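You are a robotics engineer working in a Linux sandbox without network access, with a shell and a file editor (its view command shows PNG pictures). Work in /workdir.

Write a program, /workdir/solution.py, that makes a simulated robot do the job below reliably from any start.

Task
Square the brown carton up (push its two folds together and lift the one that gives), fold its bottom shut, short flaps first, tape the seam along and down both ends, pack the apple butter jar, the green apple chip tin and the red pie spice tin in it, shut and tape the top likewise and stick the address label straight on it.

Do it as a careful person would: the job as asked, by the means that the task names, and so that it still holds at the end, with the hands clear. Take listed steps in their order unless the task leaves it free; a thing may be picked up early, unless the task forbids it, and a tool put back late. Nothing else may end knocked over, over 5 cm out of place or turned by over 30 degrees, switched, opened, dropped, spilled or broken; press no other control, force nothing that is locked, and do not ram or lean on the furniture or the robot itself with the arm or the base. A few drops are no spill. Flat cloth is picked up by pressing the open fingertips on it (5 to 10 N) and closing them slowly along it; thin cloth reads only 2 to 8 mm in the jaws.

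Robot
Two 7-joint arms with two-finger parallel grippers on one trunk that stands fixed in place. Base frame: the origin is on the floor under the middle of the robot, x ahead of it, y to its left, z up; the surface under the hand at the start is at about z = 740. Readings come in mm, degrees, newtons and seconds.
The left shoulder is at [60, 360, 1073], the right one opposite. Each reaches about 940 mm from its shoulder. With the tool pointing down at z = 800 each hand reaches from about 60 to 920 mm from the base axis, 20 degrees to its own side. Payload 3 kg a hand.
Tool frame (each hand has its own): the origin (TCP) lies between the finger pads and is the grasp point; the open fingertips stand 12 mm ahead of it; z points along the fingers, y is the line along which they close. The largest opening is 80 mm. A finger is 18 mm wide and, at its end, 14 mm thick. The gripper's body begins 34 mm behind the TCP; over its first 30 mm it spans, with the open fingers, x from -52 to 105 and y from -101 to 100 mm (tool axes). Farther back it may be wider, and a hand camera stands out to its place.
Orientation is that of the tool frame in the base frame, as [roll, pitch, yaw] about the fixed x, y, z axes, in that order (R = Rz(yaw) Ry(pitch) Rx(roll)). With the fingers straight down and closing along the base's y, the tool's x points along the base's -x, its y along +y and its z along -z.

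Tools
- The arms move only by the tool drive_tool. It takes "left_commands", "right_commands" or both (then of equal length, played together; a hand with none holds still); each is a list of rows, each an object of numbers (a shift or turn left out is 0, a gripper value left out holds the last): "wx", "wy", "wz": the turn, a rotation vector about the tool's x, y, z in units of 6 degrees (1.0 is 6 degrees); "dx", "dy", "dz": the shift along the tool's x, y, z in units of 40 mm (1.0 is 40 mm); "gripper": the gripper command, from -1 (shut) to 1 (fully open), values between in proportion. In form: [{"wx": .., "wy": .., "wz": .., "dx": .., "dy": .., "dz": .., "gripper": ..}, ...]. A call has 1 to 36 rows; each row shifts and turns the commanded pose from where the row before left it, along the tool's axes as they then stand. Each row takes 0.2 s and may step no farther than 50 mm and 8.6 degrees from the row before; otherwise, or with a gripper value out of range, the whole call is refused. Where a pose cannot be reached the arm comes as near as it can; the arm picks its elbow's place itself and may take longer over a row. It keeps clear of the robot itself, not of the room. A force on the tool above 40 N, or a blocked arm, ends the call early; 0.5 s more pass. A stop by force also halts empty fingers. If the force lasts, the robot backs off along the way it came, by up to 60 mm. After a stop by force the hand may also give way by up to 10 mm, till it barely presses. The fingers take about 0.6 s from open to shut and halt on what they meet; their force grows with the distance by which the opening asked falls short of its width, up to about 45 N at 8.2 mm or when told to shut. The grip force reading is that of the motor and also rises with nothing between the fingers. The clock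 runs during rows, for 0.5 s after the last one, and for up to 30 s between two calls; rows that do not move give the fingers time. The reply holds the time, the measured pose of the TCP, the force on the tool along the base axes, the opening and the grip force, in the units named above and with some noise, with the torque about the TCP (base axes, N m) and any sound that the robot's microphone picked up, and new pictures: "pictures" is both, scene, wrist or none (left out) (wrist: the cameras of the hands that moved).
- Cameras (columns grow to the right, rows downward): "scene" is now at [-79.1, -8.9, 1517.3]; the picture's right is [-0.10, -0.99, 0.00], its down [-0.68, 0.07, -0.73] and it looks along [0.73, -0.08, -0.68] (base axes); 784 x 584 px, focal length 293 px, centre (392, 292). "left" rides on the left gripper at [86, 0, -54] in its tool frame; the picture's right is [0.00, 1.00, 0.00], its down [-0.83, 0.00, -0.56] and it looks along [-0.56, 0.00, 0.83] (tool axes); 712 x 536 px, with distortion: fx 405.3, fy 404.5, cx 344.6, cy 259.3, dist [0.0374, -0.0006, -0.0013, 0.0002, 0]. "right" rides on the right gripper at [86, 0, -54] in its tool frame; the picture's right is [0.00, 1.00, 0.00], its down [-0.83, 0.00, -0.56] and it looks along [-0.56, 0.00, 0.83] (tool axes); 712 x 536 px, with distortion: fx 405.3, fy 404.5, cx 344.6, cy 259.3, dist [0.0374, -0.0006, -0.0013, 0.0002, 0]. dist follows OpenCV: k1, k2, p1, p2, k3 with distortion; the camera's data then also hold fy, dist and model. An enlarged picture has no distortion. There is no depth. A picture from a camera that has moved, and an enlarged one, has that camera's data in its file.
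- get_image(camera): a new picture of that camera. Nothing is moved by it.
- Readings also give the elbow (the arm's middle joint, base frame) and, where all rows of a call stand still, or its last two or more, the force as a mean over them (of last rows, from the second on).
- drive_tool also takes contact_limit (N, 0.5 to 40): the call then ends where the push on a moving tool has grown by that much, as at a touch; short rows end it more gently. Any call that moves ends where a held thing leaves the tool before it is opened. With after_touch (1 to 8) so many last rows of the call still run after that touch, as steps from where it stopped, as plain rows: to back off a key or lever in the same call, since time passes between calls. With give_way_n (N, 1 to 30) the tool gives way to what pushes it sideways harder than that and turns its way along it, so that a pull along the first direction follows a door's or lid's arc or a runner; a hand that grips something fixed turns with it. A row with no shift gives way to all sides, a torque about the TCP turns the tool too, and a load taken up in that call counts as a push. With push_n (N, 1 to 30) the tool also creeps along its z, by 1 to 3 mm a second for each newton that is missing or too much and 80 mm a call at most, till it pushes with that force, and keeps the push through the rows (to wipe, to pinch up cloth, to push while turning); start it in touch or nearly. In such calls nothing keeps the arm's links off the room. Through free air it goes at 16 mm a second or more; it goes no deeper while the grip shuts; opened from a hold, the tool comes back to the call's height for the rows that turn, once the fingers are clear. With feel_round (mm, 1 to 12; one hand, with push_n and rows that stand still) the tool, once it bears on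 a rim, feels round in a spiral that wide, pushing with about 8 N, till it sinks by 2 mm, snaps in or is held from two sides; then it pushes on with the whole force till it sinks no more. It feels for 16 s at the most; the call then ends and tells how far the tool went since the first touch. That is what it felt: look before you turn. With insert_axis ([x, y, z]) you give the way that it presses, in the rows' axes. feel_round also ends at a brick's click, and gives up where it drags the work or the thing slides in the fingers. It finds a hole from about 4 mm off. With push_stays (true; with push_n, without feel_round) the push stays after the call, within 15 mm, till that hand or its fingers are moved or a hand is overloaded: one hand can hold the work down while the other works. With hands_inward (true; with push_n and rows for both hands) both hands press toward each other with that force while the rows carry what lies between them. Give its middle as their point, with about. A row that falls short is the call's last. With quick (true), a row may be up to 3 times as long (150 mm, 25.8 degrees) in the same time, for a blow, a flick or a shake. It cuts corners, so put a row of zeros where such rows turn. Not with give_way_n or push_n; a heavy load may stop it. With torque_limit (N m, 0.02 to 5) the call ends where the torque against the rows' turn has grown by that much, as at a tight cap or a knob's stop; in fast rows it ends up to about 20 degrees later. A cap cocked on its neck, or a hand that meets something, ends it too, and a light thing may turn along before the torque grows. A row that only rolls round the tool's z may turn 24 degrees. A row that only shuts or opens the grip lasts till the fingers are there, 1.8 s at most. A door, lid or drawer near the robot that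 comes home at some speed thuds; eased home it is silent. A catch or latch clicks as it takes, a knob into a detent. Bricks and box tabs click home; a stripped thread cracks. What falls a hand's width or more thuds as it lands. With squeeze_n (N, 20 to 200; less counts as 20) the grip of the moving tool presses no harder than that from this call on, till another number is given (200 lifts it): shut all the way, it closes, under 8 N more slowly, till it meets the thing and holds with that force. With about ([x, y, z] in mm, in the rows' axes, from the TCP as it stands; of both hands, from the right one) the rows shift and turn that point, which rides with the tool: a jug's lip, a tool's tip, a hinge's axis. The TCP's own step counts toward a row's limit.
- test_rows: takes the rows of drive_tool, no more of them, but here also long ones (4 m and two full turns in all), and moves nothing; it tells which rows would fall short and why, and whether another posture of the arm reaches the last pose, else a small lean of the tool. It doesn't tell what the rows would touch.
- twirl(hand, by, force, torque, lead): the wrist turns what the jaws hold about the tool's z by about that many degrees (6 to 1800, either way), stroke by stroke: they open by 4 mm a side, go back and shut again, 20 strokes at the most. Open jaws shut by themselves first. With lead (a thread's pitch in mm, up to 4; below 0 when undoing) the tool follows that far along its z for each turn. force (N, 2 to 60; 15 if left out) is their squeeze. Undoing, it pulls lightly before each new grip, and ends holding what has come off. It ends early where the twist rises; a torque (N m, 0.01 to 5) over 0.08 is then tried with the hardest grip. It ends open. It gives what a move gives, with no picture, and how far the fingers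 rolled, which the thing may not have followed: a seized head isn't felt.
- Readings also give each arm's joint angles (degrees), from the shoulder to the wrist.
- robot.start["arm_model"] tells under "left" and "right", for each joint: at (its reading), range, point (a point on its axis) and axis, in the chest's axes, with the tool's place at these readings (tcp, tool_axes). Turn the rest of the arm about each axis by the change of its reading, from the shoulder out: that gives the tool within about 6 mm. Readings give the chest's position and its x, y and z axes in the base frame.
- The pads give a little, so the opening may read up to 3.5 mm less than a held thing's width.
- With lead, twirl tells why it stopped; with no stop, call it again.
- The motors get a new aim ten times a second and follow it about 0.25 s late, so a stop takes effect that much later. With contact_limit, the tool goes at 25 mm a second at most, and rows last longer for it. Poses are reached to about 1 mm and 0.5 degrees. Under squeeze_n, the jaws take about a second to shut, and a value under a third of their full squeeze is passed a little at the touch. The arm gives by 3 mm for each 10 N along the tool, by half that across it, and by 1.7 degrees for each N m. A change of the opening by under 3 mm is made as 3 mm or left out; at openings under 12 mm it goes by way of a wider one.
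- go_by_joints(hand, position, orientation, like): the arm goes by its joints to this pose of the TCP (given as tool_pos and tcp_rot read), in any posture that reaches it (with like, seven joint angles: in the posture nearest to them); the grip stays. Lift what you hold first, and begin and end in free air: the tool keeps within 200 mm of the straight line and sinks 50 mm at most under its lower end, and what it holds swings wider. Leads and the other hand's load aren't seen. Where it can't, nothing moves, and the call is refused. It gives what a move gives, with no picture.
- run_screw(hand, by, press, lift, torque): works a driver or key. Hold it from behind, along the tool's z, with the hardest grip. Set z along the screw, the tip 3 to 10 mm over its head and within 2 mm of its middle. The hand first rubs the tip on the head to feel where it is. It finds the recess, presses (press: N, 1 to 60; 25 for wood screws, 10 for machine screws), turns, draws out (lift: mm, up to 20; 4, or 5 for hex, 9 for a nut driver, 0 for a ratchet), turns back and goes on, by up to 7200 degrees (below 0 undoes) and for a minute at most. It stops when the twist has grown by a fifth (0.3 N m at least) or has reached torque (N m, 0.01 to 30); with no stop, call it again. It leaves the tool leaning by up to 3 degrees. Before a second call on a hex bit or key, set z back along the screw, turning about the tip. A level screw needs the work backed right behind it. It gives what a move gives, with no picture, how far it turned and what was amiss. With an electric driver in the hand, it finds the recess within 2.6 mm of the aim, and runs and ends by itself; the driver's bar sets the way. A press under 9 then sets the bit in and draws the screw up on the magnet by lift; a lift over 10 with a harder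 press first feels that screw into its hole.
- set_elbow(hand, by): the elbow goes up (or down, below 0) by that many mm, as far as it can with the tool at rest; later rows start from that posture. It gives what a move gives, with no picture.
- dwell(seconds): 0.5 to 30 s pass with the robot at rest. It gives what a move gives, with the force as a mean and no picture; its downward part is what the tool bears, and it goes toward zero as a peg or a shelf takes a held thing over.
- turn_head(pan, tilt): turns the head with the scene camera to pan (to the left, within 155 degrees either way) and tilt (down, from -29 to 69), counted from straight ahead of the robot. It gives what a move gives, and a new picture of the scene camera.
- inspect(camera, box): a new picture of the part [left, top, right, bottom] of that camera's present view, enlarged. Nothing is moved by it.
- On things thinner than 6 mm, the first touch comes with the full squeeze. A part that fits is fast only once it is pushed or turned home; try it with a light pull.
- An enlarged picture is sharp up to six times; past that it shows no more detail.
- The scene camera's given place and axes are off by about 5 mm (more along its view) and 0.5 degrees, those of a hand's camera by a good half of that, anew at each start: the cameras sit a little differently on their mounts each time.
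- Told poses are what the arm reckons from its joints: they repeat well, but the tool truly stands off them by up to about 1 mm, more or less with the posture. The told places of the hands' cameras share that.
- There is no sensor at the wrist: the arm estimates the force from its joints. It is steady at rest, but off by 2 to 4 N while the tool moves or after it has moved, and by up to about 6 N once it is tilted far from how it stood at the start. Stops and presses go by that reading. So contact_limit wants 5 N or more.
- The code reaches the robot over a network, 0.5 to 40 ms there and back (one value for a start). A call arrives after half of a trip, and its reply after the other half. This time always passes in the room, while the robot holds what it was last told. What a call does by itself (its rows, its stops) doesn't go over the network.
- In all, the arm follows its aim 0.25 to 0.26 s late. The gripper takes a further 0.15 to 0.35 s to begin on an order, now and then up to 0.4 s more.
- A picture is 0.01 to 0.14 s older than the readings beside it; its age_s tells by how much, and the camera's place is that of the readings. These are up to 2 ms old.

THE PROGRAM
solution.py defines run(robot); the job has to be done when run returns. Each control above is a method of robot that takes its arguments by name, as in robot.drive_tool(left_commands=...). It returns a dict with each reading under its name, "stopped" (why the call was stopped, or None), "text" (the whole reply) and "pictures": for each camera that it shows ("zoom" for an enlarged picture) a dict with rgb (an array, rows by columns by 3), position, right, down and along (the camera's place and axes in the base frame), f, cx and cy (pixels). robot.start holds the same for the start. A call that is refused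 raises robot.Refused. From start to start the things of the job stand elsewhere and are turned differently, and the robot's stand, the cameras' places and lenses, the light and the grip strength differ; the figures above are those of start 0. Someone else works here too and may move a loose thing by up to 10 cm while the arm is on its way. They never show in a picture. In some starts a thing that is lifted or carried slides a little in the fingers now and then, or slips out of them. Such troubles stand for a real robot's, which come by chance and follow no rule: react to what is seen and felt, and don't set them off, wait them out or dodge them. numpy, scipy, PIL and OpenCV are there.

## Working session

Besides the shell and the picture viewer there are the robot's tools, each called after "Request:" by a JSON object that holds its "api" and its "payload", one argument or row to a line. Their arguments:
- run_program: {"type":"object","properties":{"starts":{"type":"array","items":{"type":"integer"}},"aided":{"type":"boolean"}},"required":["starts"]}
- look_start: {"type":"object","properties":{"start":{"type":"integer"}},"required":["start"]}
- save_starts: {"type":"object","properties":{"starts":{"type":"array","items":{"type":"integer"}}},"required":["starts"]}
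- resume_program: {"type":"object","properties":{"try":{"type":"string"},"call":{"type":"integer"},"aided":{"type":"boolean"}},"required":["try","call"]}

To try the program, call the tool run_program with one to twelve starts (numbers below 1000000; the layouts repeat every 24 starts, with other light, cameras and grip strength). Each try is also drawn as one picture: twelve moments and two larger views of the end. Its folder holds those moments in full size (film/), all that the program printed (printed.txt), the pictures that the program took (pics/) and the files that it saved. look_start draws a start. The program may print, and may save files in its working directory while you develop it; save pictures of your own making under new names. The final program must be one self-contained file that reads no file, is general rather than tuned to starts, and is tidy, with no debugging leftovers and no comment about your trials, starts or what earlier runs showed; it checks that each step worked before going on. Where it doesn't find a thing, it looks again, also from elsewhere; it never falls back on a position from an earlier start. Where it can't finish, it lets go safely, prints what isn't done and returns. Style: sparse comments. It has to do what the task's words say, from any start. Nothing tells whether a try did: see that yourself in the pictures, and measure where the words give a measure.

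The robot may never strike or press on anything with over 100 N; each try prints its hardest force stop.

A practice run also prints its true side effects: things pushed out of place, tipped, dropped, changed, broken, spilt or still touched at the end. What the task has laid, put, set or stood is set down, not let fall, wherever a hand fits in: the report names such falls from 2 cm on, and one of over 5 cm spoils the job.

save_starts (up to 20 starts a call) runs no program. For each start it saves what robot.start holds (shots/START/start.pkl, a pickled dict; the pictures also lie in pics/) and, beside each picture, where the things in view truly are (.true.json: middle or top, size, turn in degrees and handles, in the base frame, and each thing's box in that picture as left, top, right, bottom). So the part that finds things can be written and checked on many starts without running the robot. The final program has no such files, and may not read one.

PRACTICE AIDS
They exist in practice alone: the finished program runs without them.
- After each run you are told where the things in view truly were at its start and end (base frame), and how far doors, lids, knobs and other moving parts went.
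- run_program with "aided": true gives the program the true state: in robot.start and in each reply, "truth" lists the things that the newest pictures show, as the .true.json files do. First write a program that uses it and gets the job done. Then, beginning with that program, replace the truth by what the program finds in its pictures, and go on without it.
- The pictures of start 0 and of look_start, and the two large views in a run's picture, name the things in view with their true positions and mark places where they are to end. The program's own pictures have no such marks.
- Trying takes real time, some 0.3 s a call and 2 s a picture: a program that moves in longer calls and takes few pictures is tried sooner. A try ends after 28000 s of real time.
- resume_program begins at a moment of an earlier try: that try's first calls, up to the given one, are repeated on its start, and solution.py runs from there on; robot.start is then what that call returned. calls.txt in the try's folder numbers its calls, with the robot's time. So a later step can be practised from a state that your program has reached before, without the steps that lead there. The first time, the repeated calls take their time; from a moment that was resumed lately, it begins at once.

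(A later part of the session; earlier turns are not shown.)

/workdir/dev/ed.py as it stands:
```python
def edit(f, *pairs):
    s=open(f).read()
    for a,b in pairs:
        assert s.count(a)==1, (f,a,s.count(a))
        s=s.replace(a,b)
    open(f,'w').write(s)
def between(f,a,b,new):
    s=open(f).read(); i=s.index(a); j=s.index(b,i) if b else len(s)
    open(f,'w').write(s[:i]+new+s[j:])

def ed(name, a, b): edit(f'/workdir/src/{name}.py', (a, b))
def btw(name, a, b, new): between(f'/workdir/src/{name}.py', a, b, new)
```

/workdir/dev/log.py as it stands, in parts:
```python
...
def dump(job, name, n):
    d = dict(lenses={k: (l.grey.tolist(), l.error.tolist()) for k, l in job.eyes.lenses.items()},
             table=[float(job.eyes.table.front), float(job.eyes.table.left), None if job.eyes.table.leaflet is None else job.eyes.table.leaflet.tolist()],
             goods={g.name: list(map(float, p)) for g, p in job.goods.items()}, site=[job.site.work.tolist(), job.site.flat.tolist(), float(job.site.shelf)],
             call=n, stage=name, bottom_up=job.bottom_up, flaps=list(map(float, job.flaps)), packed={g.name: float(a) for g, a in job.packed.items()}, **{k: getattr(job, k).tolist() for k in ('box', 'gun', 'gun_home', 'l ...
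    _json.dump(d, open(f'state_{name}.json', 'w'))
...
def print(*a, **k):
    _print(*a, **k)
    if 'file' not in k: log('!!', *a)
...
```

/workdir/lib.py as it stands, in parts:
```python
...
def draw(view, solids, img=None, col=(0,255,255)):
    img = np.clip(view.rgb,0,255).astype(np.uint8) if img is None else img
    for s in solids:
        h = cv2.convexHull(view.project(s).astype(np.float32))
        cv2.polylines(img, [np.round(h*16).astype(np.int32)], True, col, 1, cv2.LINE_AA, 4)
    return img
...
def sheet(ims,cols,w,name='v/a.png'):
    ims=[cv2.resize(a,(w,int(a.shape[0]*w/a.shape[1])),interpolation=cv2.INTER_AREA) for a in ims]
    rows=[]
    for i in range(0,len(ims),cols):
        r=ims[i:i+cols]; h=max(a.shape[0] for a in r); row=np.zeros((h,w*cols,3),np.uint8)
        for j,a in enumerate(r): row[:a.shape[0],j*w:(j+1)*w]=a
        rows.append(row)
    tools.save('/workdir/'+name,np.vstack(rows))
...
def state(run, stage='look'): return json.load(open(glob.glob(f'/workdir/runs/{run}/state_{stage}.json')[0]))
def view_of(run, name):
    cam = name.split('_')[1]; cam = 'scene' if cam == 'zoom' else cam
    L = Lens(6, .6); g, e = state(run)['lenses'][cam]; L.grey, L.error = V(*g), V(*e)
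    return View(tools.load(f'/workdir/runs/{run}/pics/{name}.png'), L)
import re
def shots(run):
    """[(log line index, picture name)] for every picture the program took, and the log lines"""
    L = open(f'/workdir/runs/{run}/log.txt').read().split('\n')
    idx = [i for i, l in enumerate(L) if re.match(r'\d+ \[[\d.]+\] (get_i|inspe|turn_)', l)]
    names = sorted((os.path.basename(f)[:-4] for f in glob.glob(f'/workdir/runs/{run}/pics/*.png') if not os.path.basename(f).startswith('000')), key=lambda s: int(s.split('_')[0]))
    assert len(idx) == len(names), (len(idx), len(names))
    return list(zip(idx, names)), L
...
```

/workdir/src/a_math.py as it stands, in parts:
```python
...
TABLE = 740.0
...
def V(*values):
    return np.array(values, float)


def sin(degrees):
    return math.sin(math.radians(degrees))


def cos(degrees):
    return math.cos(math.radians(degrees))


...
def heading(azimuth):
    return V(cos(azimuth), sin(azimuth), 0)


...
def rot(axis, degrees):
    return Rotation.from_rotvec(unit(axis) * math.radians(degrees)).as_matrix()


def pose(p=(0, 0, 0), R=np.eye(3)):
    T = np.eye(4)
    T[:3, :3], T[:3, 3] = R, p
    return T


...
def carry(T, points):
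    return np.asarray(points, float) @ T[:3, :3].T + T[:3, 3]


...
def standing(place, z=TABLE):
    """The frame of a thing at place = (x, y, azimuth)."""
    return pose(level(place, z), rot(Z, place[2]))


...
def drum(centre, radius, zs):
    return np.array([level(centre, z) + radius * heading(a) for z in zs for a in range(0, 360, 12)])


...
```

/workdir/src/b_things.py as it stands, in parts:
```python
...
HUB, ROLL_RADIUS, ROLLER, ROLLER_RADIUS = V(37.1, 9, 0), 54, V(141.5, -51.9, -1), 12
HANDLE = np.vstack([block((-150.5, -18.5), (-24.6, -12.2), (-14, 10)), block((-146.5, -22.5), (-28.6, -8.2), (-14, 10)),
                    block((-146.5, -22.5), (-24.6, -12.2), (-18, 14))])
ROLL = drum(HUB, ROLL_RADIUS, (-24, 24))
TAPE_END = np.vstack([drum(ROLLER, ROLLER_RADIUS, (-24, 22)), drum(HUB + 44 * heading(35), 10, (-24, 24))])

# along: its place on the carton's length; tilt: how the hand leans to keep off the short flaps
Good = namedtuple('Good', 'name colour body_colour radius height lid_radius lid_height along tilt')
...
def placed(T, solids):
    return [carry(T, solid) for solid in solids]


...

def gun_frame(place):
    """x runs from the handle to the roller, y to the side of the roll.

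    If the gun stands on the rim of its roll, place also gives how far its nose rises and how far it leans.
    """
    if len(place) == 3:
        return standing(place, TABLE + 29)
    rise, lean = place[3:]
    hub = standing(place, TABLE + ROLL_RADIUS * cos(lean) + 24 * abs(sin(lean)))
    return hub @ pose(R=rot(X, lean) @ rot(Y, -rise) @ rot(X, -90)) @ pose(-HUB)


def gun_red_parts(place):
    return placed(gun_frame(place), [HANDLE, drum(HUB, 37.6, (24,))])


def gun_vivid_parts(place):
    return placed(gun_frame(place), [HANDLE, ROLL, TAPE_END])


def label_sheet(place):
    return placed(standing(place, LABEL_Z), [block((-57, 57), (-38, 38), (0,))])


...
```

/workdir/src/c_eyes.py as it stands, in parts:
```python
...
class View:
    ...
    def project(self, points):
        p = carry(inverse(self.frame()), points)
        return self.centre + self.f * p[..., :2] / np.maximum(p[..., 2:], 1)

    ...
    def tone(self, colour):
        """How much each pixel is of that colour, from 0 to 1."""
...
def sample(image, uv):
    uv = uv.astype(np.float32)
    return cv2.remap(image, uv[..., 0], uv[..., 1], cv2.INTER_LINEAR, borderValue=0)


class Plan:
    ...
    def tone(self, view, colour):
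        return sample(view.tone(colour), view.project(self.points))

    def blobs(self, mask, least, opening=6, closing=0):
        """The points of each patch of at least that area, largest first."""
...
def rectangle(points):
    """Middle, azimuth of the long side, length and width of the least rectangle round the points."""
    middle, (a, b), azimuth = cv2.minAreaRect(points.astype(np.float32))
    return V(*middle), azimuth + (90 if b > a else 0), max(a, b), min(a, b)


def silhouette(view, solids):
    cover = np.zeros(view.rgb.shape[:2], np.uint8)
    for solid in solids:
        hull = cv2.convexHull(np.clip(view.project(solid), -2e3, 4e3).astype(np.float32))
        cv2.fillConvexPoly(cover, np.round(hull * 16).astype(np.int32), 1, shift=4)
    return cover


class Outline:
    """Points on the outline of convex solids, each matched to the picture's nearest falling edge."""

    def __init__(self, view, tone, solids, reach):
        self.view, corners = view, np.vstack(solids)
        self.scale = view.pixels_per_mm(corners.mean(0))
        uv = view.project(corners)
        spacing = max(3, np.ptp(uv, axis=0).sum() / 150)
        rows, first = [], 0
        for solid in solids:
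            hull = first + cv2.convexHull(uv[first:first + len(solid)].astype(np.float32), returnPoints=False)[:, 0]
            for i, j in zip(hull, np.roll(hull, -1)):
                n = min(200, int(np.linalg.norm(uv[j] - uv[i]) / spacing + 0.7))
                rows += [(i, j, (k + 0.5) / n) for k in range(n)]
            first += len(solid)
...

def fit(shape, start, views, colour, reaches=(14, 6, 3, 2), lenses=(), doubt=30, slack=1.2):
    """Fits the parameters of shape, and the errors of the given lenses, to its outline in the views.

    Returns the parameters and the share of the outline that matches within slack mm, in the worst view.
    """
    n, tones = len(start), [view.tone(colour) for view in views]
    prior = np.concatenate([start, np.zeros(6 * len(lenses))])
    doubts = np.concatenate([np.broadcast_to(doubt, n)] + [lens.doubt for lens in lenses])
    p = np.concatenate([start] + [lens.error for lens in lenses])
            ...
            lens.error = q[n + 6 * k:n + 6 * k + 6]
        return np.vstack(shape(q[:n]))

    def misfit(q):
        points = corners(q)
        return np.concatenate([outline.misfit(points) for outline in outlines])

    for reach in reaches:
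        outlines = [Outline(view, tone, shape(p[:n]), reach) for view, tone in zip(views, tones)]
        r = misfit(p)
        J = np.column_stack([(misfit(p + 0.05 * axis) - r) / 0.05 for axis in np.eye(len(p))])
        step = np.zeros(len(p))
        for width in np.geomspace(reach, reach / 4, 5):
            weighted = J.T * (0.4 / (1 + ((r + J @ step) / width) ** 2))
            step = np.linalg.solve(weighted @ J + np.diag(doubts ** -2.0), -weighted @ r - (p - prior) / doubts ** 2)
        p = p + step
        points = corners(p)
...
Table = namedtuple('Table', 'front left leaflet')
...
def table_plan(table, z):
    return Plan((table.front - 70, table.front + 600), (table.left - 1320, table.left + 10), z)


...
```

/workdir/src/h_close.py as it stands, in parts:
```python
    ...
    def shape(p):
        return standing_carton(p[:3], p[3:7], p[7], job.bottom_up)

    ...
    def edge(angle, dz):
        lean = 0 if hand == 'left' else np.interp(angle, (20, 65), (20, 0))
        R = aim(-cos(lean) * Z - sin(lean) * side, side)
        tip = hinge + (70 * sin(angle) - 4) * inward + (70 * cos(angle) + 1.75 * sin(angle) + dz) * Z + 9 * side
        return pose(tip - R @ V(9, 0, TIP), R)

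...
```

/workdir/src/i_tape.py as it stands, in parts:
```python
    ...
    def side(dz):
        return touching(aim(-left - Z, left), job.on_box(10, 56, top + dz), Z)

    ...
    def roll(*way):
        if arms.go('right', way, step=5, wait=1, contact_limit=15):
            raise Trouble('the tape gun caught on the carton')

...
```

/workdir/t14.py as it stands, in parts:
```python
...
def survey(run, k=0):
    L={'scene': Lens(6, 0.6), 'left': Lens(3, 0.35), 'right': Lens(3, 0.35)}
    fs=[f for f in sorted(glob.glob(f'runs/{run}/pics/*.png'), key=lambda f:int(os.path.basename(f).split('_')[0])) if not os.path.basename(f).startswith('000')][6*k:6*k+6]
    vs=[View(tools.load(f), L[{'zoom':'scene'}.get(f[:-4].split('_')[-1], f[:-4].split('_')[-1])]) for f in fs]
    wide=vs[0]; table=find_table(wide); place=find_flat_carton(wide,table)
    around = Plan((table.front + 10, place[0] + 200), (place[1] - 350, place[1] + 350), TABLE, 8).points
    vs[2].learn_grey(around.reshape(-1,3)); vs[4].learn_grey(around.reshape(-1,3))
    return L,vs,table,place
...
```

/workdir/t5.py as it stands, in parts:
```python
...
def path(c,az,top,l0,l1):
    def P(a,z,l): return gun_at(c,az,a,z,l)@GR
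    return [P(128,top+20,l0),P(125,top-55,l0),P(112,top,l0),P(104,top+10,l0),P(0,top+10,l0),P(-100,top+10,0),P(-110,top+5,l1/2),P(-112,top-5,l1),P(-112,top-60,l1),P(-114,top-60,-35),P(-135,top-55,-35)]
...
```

```bash
cd /workdir && cat > t27.py <<'E'
from lib import *
rows=[]
for s in (120,122,123,124,125,127,128,129,130,131,133,135):
    run=f'102_start{s}'
    fs=sorted(glob.glob(f'runs/{run}/pics/*.png'),key=lambda f:int(os.path.basename(f).split('_')[0]))
    names=[os.path.basename(f)[:-4] for f in fs]
    n=[x for x in names if 'left' in x][-1] if s not in (120,123,125) else [x for x in names if 'right' in x][-2]
    z=[x for x in names if 'zoom' in x]
    ims=[]
    for name in (z[-1],):
        im=cv2.imread(f'runs/{run}/pics/{name}.png')[...,::-1].copy(); cv2.putText(im,f'{s} {name}',(5,30),0,1,(255,255,0),2); rows.append(im)
sheet(rows,4,470)
E
python3 t27.py
```

```text
(no output)
```

View /workdir/v/a.png

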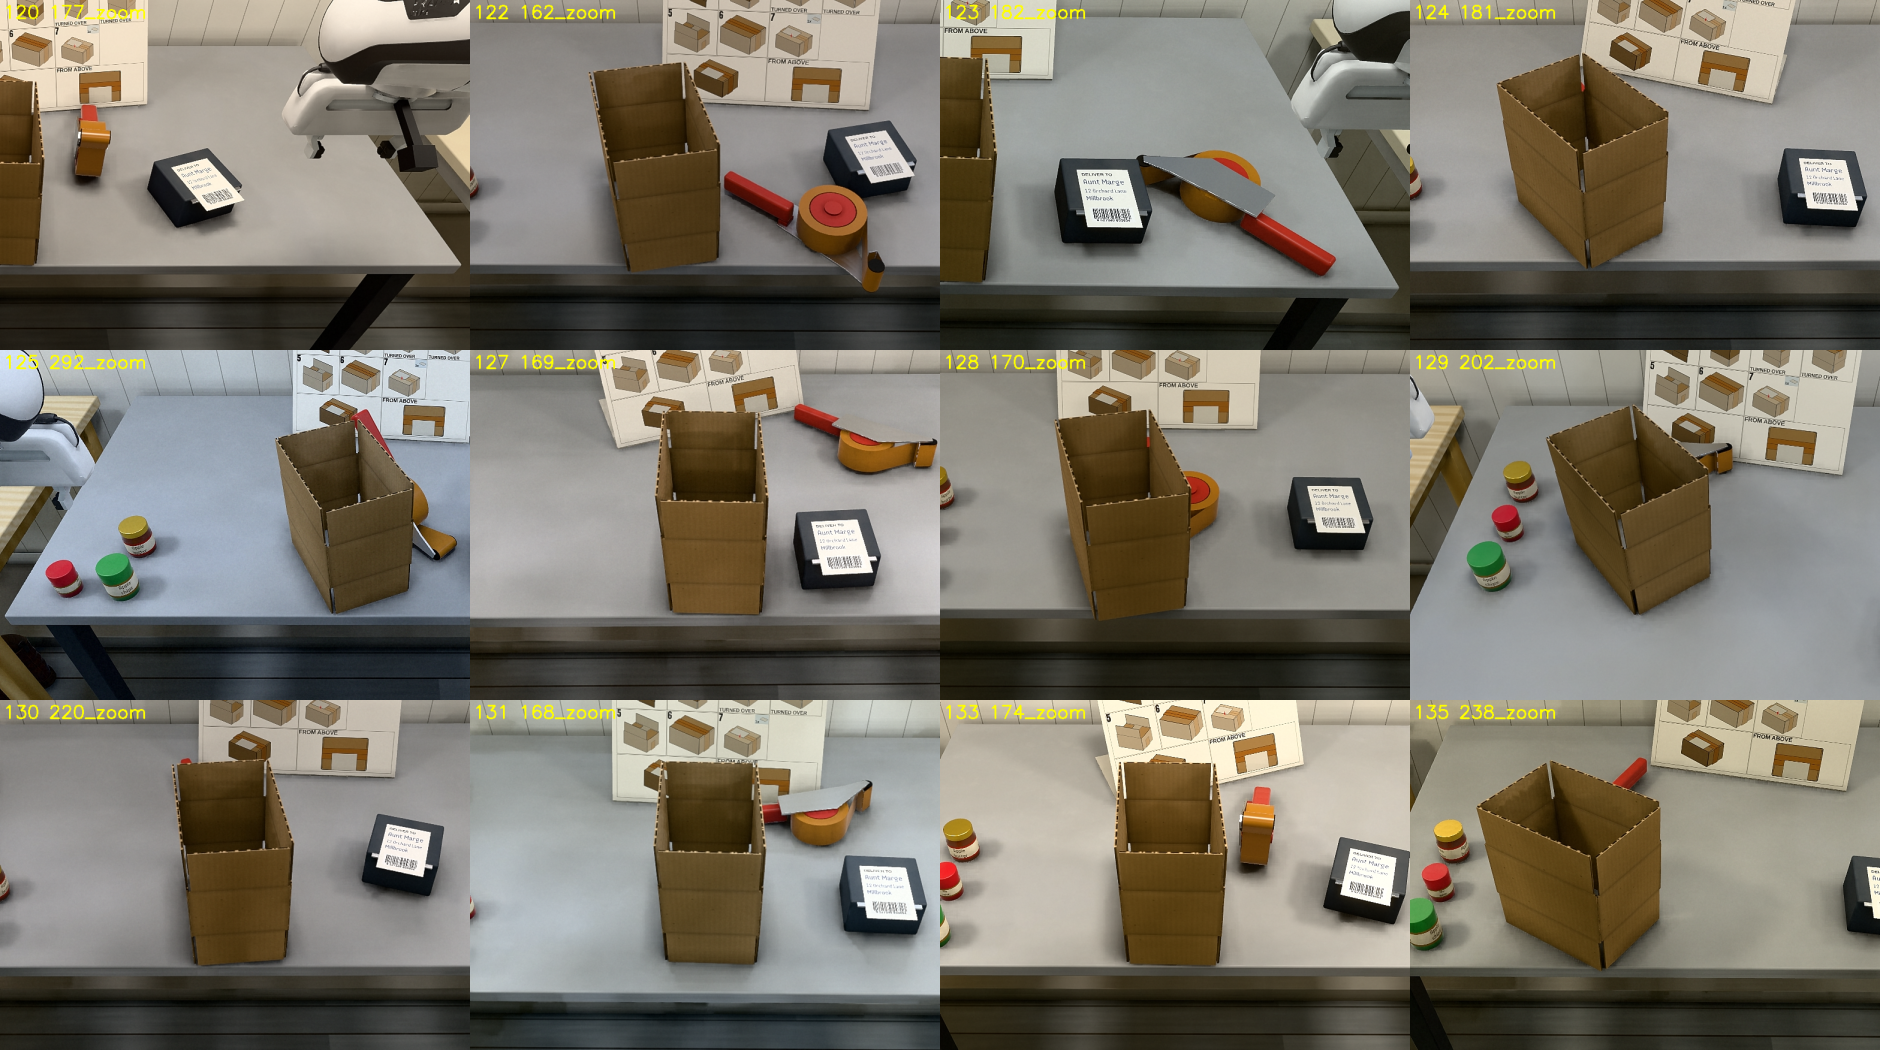

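```bash
cd /workdir && cat > t28.py <<'E'
from lib import *
from t14 import survey
def gun6(p): return pose(p[:3], rot(Z, p[3]) @ rot(Y, -p[4]) @ rot(X, p[5])) @ pose(-HUB)
def parts(p): return placed(gun6(p), [HANDLE, ROLL, TAPE_END])
STANCES = ((29, 0, 0), (27, 0, 180), (54, 22, -90), (58, 22, -55), (58, 22, -125), (54,-10,-90))
def sight(views, x, y):
    def shares(place): return [fit(parts, place, [view], 'vivid', (3,), doubt=1, slack=2)[1] for view in views]
    starts = [V(x, y, TABLE + z, azimuth, rise, roll) for azimuth in range(0, 360, 30) for z, rise, roll in STANCES]
    places = [fit(parts, start, views, 'vivid', (50, 35, 20, 12, 6, 3, 2), doubt=V(30,30,5,30,5,5))[0] for start in starts]
    places.sort(key=lambda p: -sum(shares(p)))
    return places, shares
def vw(run, name):
    if not glob.glob(f'runs/{run}/state_look.json'):
        L,vs,table,place=survey(run)
        json.dump(dict(lenses={k:(l.grey.tolist(),l.error.tolist()) for k,l in L.items()}, table=[float(table.front),float(table.left),None if table.leaflet is None else table.leaflet.tolist()]),open(f'runs/{run}/state_look.json','w'))
    return view_of(run,name)
CASES=(('103_start192',['565_right','567_right']),('103_start199',['318_right','320_right']),('102_start123',['184_right','186_right']),('102_start120',['180_right','182_right']),('101_start186',['223_right','225_right']),('100_start186',['215_right','218_right']))
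if __name__=='__main__':
    ims=[]
    for run,ns in CASES:
        vs=[vw(run,n) for n in ns]
        T=vs[0].told; p=T[:3,3]+200*heading(15)
        t=time.time(); P,sh=sight(vs,p[0],p[1]); print(run,'%.1f s'%(time.time()-t),p[:2])
        for p in P[:10:2]: print('  ',p,np.array(sh(p))*100)
        ims+=[draw(v,parts(P[0])) for v in vs]
    sheet(ims,4,470)
E
sed -n 1,30p t14.py; python3 t28.py
```

```text
from lib import *
def survey(run, k=0):
    L={'scene': Lens(6, 0.6), 'left': Lens(3, 0.35), 'right': Lens(3, 0.35)}
    fs=[f for f in sorted(glob.glob(f'runs/{run}/pics/*.png'), key=lambda f:int(os.path.basename(f).split('_')[0])) if not os.path.basename(f).startswith('000')][6*k:6*k+6]
    vs=[View(tools.load(f), L[{'zoom':'scene'}.get(f[:-4].split('_')[-1], f[:-4].split('_')[-1])]) for f in fs]
    wide=vs[0]; table=find_table(wide); place=find_flat_carton(wide,table)
    around = Plan((table.front + 10, place[0] + 200), (place[1] - 350, place[1] + 350), TABLE, 8).points
    vs[2].learn_grey(around.reshape(-1,3)); vs[4].learn_grey(around.reshape(-1,3))
    return L,vs,table,place
if __name__=='__main__':
    L,vs,table,place=survey('079_start121')
    print(place,true_flat(121),table.front,table.left,[l.grey for l in L.values()])
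    p,share=fit(flat_carton, place, vs[1:], 'card', (28, 14, 6, 3, 2, 2), list(L.values()))
    print(p,share,[l.error for l in L.values()])
    for v in vs[1:]:
        o=Outline(v,v.tone('card'),flat_carton(p),2); m=o.misfit(np.vstack(flat_carton(p)))
        print(o.count,o.keep.sum(),(abs(m)<1.2+.7/o.scale).sum())
    sheet([show(v,'card',flat_carton(p),2,tone=True) for v in vs[1:]],3,520)
103_start192 4.0 s [ 697.7 -196. ]
   [ 727.6 -227.2  757.2  151.4    7.1  176.6] [35.4 48.8]
   [ 731.9 -223.4  753.3  338.8   20.    19.9] [20.1 27.9]
   [ 717.2 -217.6  773.   210.8   29.1  -93.6] [34.8  8.4]
   [ 730.4 -223.3  751.4  215.3  -14.1    0.6] [19.4 20.4]
   [ 755.6 -162.3  798.6  260.     9.3 -121.5] [13.1 23.4]
103_start199 4.2 s [ 629.4 -362.8]
   [ 733.6 -352.9  738.7   41.1   -3.8 -152.6] [22.  44.9]
   [ 645.8 -341.6  752.7  269.8   -9.2    1.1] [18.6 33.6]
   [ 604.3 -395.2  801.6  186.8   57.3  -44.5] [23.5 13.6]
   [ 710.1 -322.3  776.6   44.6   22.9  -89.3] [22.7 13.1]
   [ 620.6 -360.7  760.7  224.5    2.4  193.7] [22.6 11.1]
102_start123 4.5 s [ 533.9 -484. ]
   [ 529.3 -500.   794.9  206.6   45.5  -61.4] [45.7 18.3]
   [ 544.2 -511.   795.3  236.2   46.8 -102.5] [ 9.2 51.9]
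   [ 525.4 -500.1  798.7  192.2   44.9  -53.6] [39.3 15.8]
   [ 524.9 -500.6  798.   192.6   44.1  -54.8] [36.1 17. ]
   [ 560.6 -444.9  755.9  276.6   -8.    -1.8] [16.2 26.9]
102_start120 4.3 s [ 731.3 -178.4]
   [ 754.2 -173.2  782.7  172.5   21.1  -90.8] [77.5 62.4]
   [ 754.1 -173.3  783.1  172.6   21.2  -90.8] [75.3 63.6]
   [ 753.8 -173.6  783.9  172.6   21.3  -90.3] [76.  62.9]
   [ 753.8 -173.4  783.7  172.6   21.3  -90.8] [74.9 63.6]
   [ 751.4 -174.6  788.2  173.8   24.   -90.5] [62.3 68.6]
101_start186 4.6 s [ 667.4 -242.4]
   [ 694.5 -241.6  784.   166.5   15.2 -124.8] [60.5 81.4]
   [ 695.  -241.9  784.   166.3   14.8 -124.7] [58.9 80.8]
   [ 694.9 -241.9  784.1  166.4   14.9 -124.7] [59.8 79.5]
   [ 694.9 -241.9  784.   166.3   14.9 -124.6] [59.2 79.9]
   [ 695.  -241.9  784.   166.3   14.9 -124.6] [58.9 79.2]
100_start186 4.5 s [762.6 -65.7]
   [753.6 -39.5 754.8 225.9  -6.5  -8.5] [30.8 65.7]
   [754.1 -40.4 756.5 227.8  -2.   -9.6] [27.  64.8]
   [756.2 -57.5 786.6 236.   18.  -54.5] [24.5 53.6]
   [761.8 -43.9 767.3 246.8  29.3 -81.6] [27.9 44.4]
   [754.1 -51.7 781.1 236.3   9.6 -64.4] [20.6 47.7]
```

View /workdir/v/a.png

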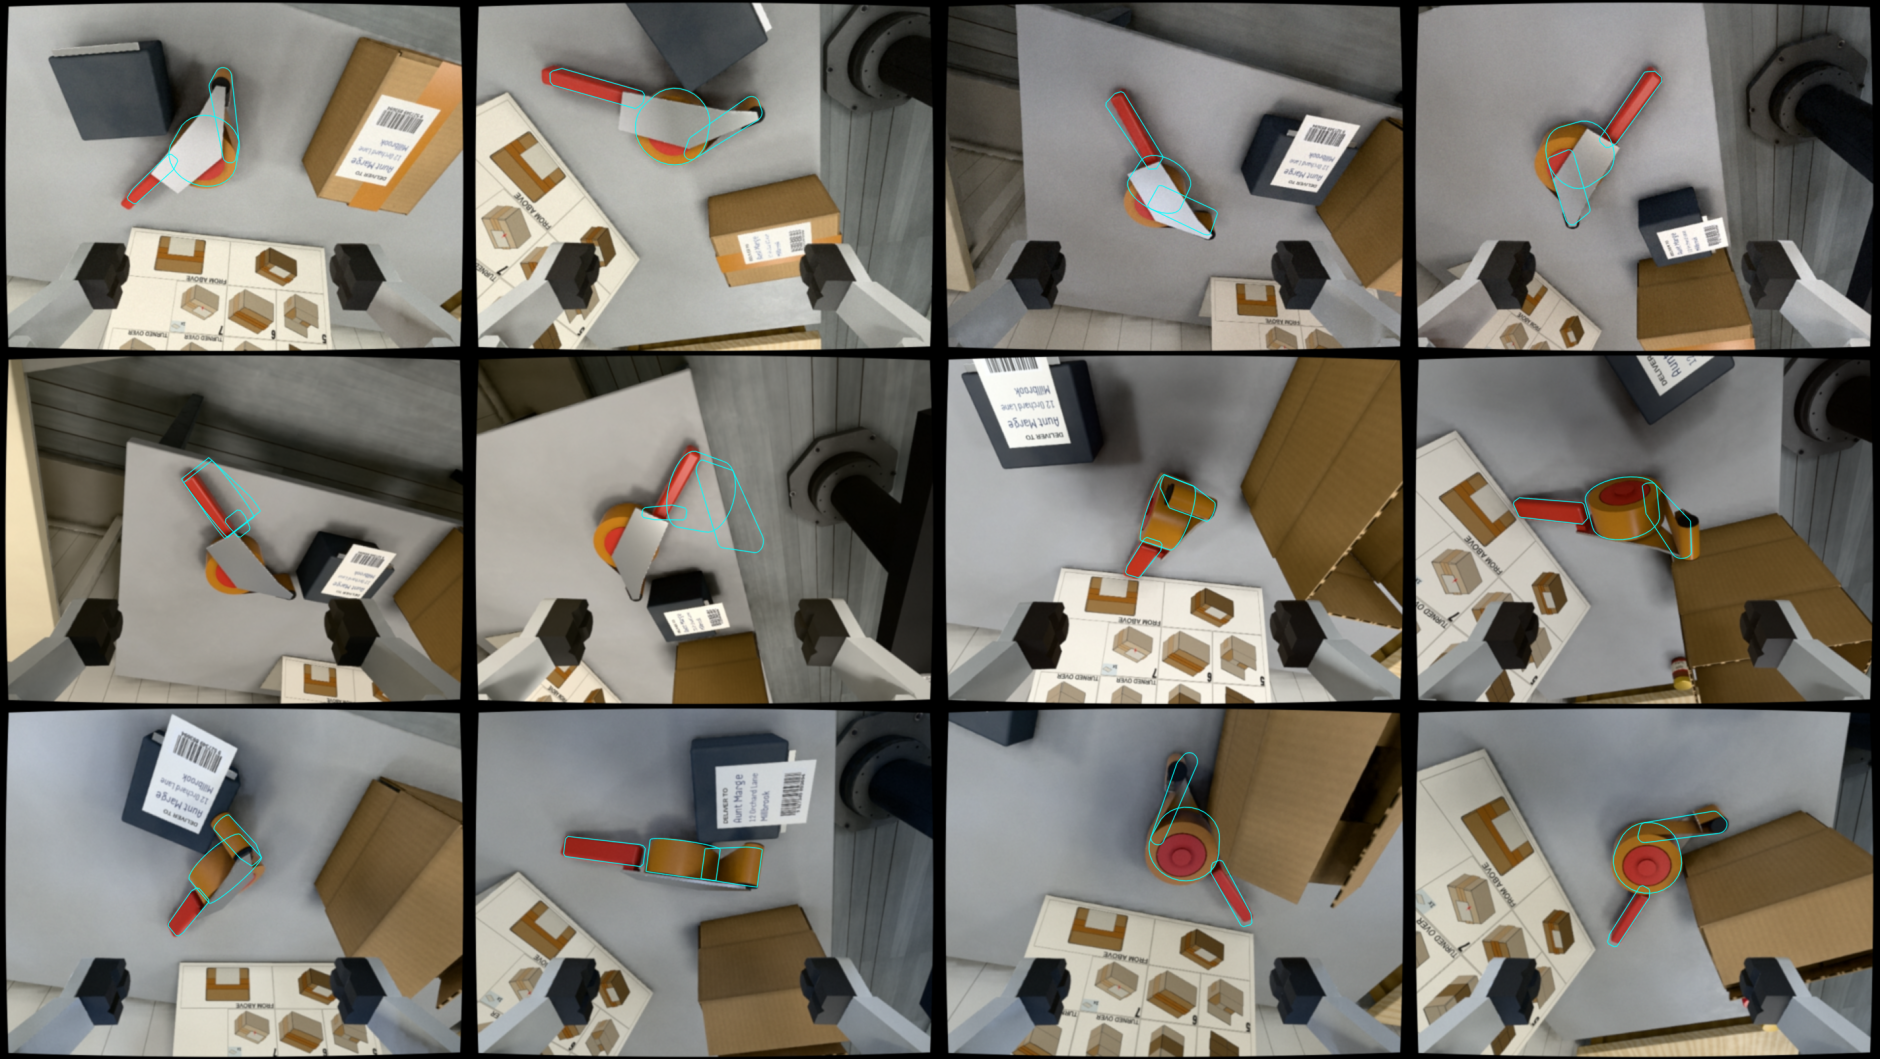

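```bash
cd /workdir && cat > t29.py <<'E'
from t28 import *
ims=[]
T=pose((707,-371,767),rot(Z,39)@rot(X,180))
for n in ('318_right','320_right'):
    v=vw('103_start199',n)
    xs=np.arange(-170,170,0.4); ys=np.arange(80,-90,-0.4)
    P=np.array([[(x,y,-29) for x in xs] for y in ys]); im=sample(v.rgb,v.project(carry(T,P))).astype(np.uint8).copy()
    for x in range(-160,170,20):
        cv2.line(im,(int((x+170)/.4),0),(int((x+170)/.4),10),(0,255,255)); cv2.putText(im,str(x),(int((x+170)/.4)-10,22),0,.35,(255,255,0))
        for y in range(-80,81,20): cv2.circle(im,(int((x+170)/.4),int((80-y)/.4)),1,(0,255,255),-1)
    for y in range(-80,81,20): cv2.putText(im,str(y),(2,int((80-y)/.4)+4),0,.35,(255,255,0))
    ims+=[im, cv2.resize(draw(v,placed(T,[HANDLE,ROLL,TAPE_END])),None,fx=1.2,fy=1.2)[100:525]]
sheet(ims,2,850)
E
python3 t29.py
```

```text
(no output)
```

View /workdir/v/a.png

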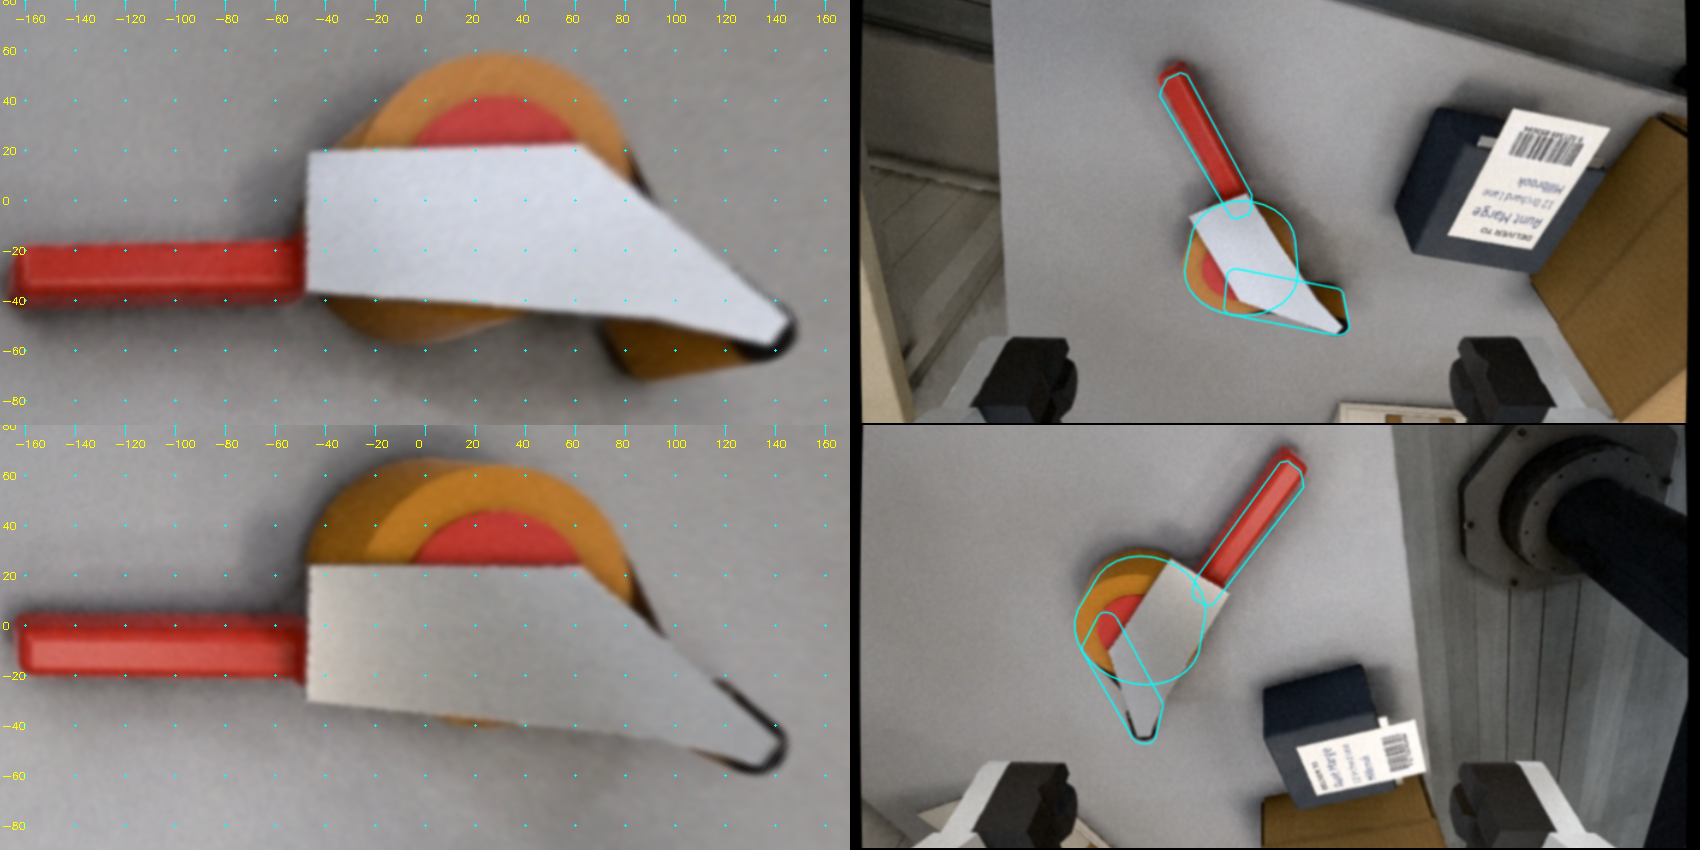

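```bash
cd /workdir/dev && python3 - <<'E'
from ed import *
ed('c_eyes','''    """Points on the outline of convex solids, each matched to the picture's nearest falling edge."""

    def __init__(self, view, tone, solids, reach):''','''    """Points on the outline of convex solids, each matched to the picture's nearest falling edge.

    The last `veils` solids are of another colour and only hide the rest.
    """

    def __init__(self, view, tone, solids, reach, veils=0):''')
ed('c_eyes','''        for solid in solids:
            hull = first''','''        for solid in solids[:len(solids) - veils]:
            hull = first''')
ed('c_eyes','doubt=30, slack=1.2):','doubt=30, slack=1.2, veils=0):')
ed('c_eyes','Outline(view, tone, shape(p[:n]), reach) for','Outline(view, tone, shape(p[:n]), reach, veils) for')
ed('b_things','''TAPE_END = np.vstack([drum(ROLLER, ROLLER_RADIUS, (-24, 22)), drum(HUB + 44 * heading(35), 10, (-24, 24))])
''','''TAPE_END = np.vstack([drum(ROLLER, ROLLER_RADIUS, (-24, 22)), drum(HUB + 44 * heading(35), 10, (-24, 24))])
PLATE = np.array([(x, y, -29) for x, y in ((-40, 22), (-40, -33), (70, 23), (150, -47), (143, -57))], float)
''')
btw('b_things','def gun_frame(place):','def label_sheet','''def gun_frame(place):
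    """x runs from the handle to the roller, y to the side of the roll.

    If the gun has fallen, place also gives how far its nose rises and how far it leans off the rim
    of its roll: by 90 onto its plate, by -90 onto its other side.
    """
    if len(place) == 3:
        return standing(place, TABLE + 29)
    rise, lean = place[3:]
    hub = standing(place, TABLE + ROLL_RADIUS * abs(cos(lean)) + (24 + 4 * sin(lean) ** 4) * abs(sin(lean)))
    return hub @ pose(R=rot(Y, -rise) @ rot(X, lean - 90)) @ pose(-HUB)


def gun_red_parts(place):
    return placed(gun_frame(place), [HANDLE, drum(HUB, 37.6, (24,))])


def gun_parts(place):
    return placed(gun_frame(place), [HANDLE, ROLL, TAPE_END, PLATE])


''')
E
cd /workdir && cat > t28.py <<'E'
from lib import *
from t14 import survey
STANCES = ((0, 90), (-3, -90), (22, 0), (18, 35), (18, -35), (-10, 0))
def sight(views, table):
    def shares(place): return [fit(gun_parts, place, [view], 'vivid', (3,), doubt=1, slack=2, veils=1)[1] for view in views]
    plan = table_plan(table, TABLE + 30)
    bars = [rectangle(blob) for view in views for blob in plan.blobs(plan.tone(view, 'red') > 0.5, 1000, 8)[:3]]
    starts = []
    for (middle, azimuth, length, width), turn, stance in itertools.product(bars, (0, 180), STANCES):
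        if length > 1.5 * width:
            offset = carry(gun_frame(V(0, 0, azimuth + turn, *stance)), V(-95, -18, -2))
            starts.append(V(*middle - offset[:2], azimuth + turn, *stance))
    places = [fit(gun_parts, start, views, 'vivid', (35, 20, 12, 6, 3, 2), doubt=V(30,30,30,3,3), veils=1)[0] for start in starts]
    places.sort(key=lambda p: -sum(shares(p)))
    return places, shares
def vw(run, name):
    if not glob.glob(f'runs/{run}/state_look.json'):
        L,vs,table,place=survey(run)
        json.dump(dict(lenses={k:(l.grey.tolist(),l.error.tolist()) for k,l in L.items()}, table=[float(table.front),float(table.left),None if table.leaflet is None else table.leaflet.tolist()]),open(f'runs/{run}/state_look.json','w'))
    return view_of(run,name)
def table_of(run):
    t=state(run)['table']; return Table(t[0],t[1],None if t[2] is None else np.array(t[2]))
CASES=(('103_start192',['565_right','567_right']),('103_start199',['318_right','320_right']),('102_start123',['184_right','186_right']),('102_start120',['180_right','182_right']),('101_start186',['223_right','225_right']),('100_start186',['215_right','218_right']))
if __name__=='__main__':
    ims=[]
    for run,ns in CASES:
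        vs=[vw(run,n) for n in ns]
        t=time.time(); P,sh=sight(vs,table_of(run)); print(run,'%.1f s'%(time.time()-t),len(P))
        for p in P[:8:2]: print('  ',p,np.array(sh(p))*100)
        ims+=[draw(v,gun_parts(P[0])) for v in vs]
    sheet(ims,4,470)
E
python3 t28.py
```

```text
103_start192 1.4 s 24
   [ 724.7 -232.8  151.1    4.8  -88.9] [37.3 59.2]
   [ 959.2 -372.9  326.4    6.2   93.7] [20.4 60.6]
   [ 931.7 -421.6  326.7    5.9  -87.6] [11.7 63.8]
   [ 727.8 -234.4  147.6   18.2  -54.2] [39.  27.7]
103_start199 1.9 s 36
   [ 736.9 -360.1   39.4    5.4  -91.2] [51.6 73. ]
   [ 544.7 -519.9  220.     3.7   91. ] [36.3 54.5]
   [ 508.9 -479.4  220.2    4.1  -90.2] [45.5 44.9]
   [ 705.3 -317.7   38.3    6.    87.9] [39.3 39.3]
102_start123 2.6 s 48
   [ 671.2 -433.    46.3    4.   -89.5] [69.7 72.3]
   [ 669.3 -433.7   46.7    4.9  -85.5] [53.2 69.3]
   [ 496.  -618.7  226.6    2.    86.2] [25.6 51.1]
   [ 632.6 -395.6   45.8    3.4   94.1] [35.  36.9]
102_start120 1.9 s 36
   [ 748.3 -178.1  173.    22.    -2.5] [75.  77.7]
   [ 748.8 -177.7  175.3   25.7   -2.1] [62.1 78.3]
   [ 748.9 -173.5  171.4   26.     7.6] [54.9 67.2]
   [ 753.1 -165.2  173.    24.8  -25.4] [52.5 56.1]
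101_start186 1.3 s 24
   [ 697.9 -236.7  165.7   16.7  -48.2] [69.7 72.4]
   [ 699.1 -234.7  165.5   16.4  -51.7] [68.3 73.8]
   [ 686.2 -247.8  165.4   17.9  -23.1] [64.1 62.2]
   [ 687.8 -246.6  163.9   17.5  -20.3] [51.2 62.6]
100_start186 1.2 s 24
   [752.4 -45.3 227.8   0.6  87.5] [36.2 62.2]
   [758.1 -39.4 233.1  17.3  37.5] [35.5 33.3]
   [747.  -34.4 236.5  16.8  -8. ] [30.6 27.8]
   [733.1 -56.1 236.6  15.8  -1.2] [16.7 35.9]
```

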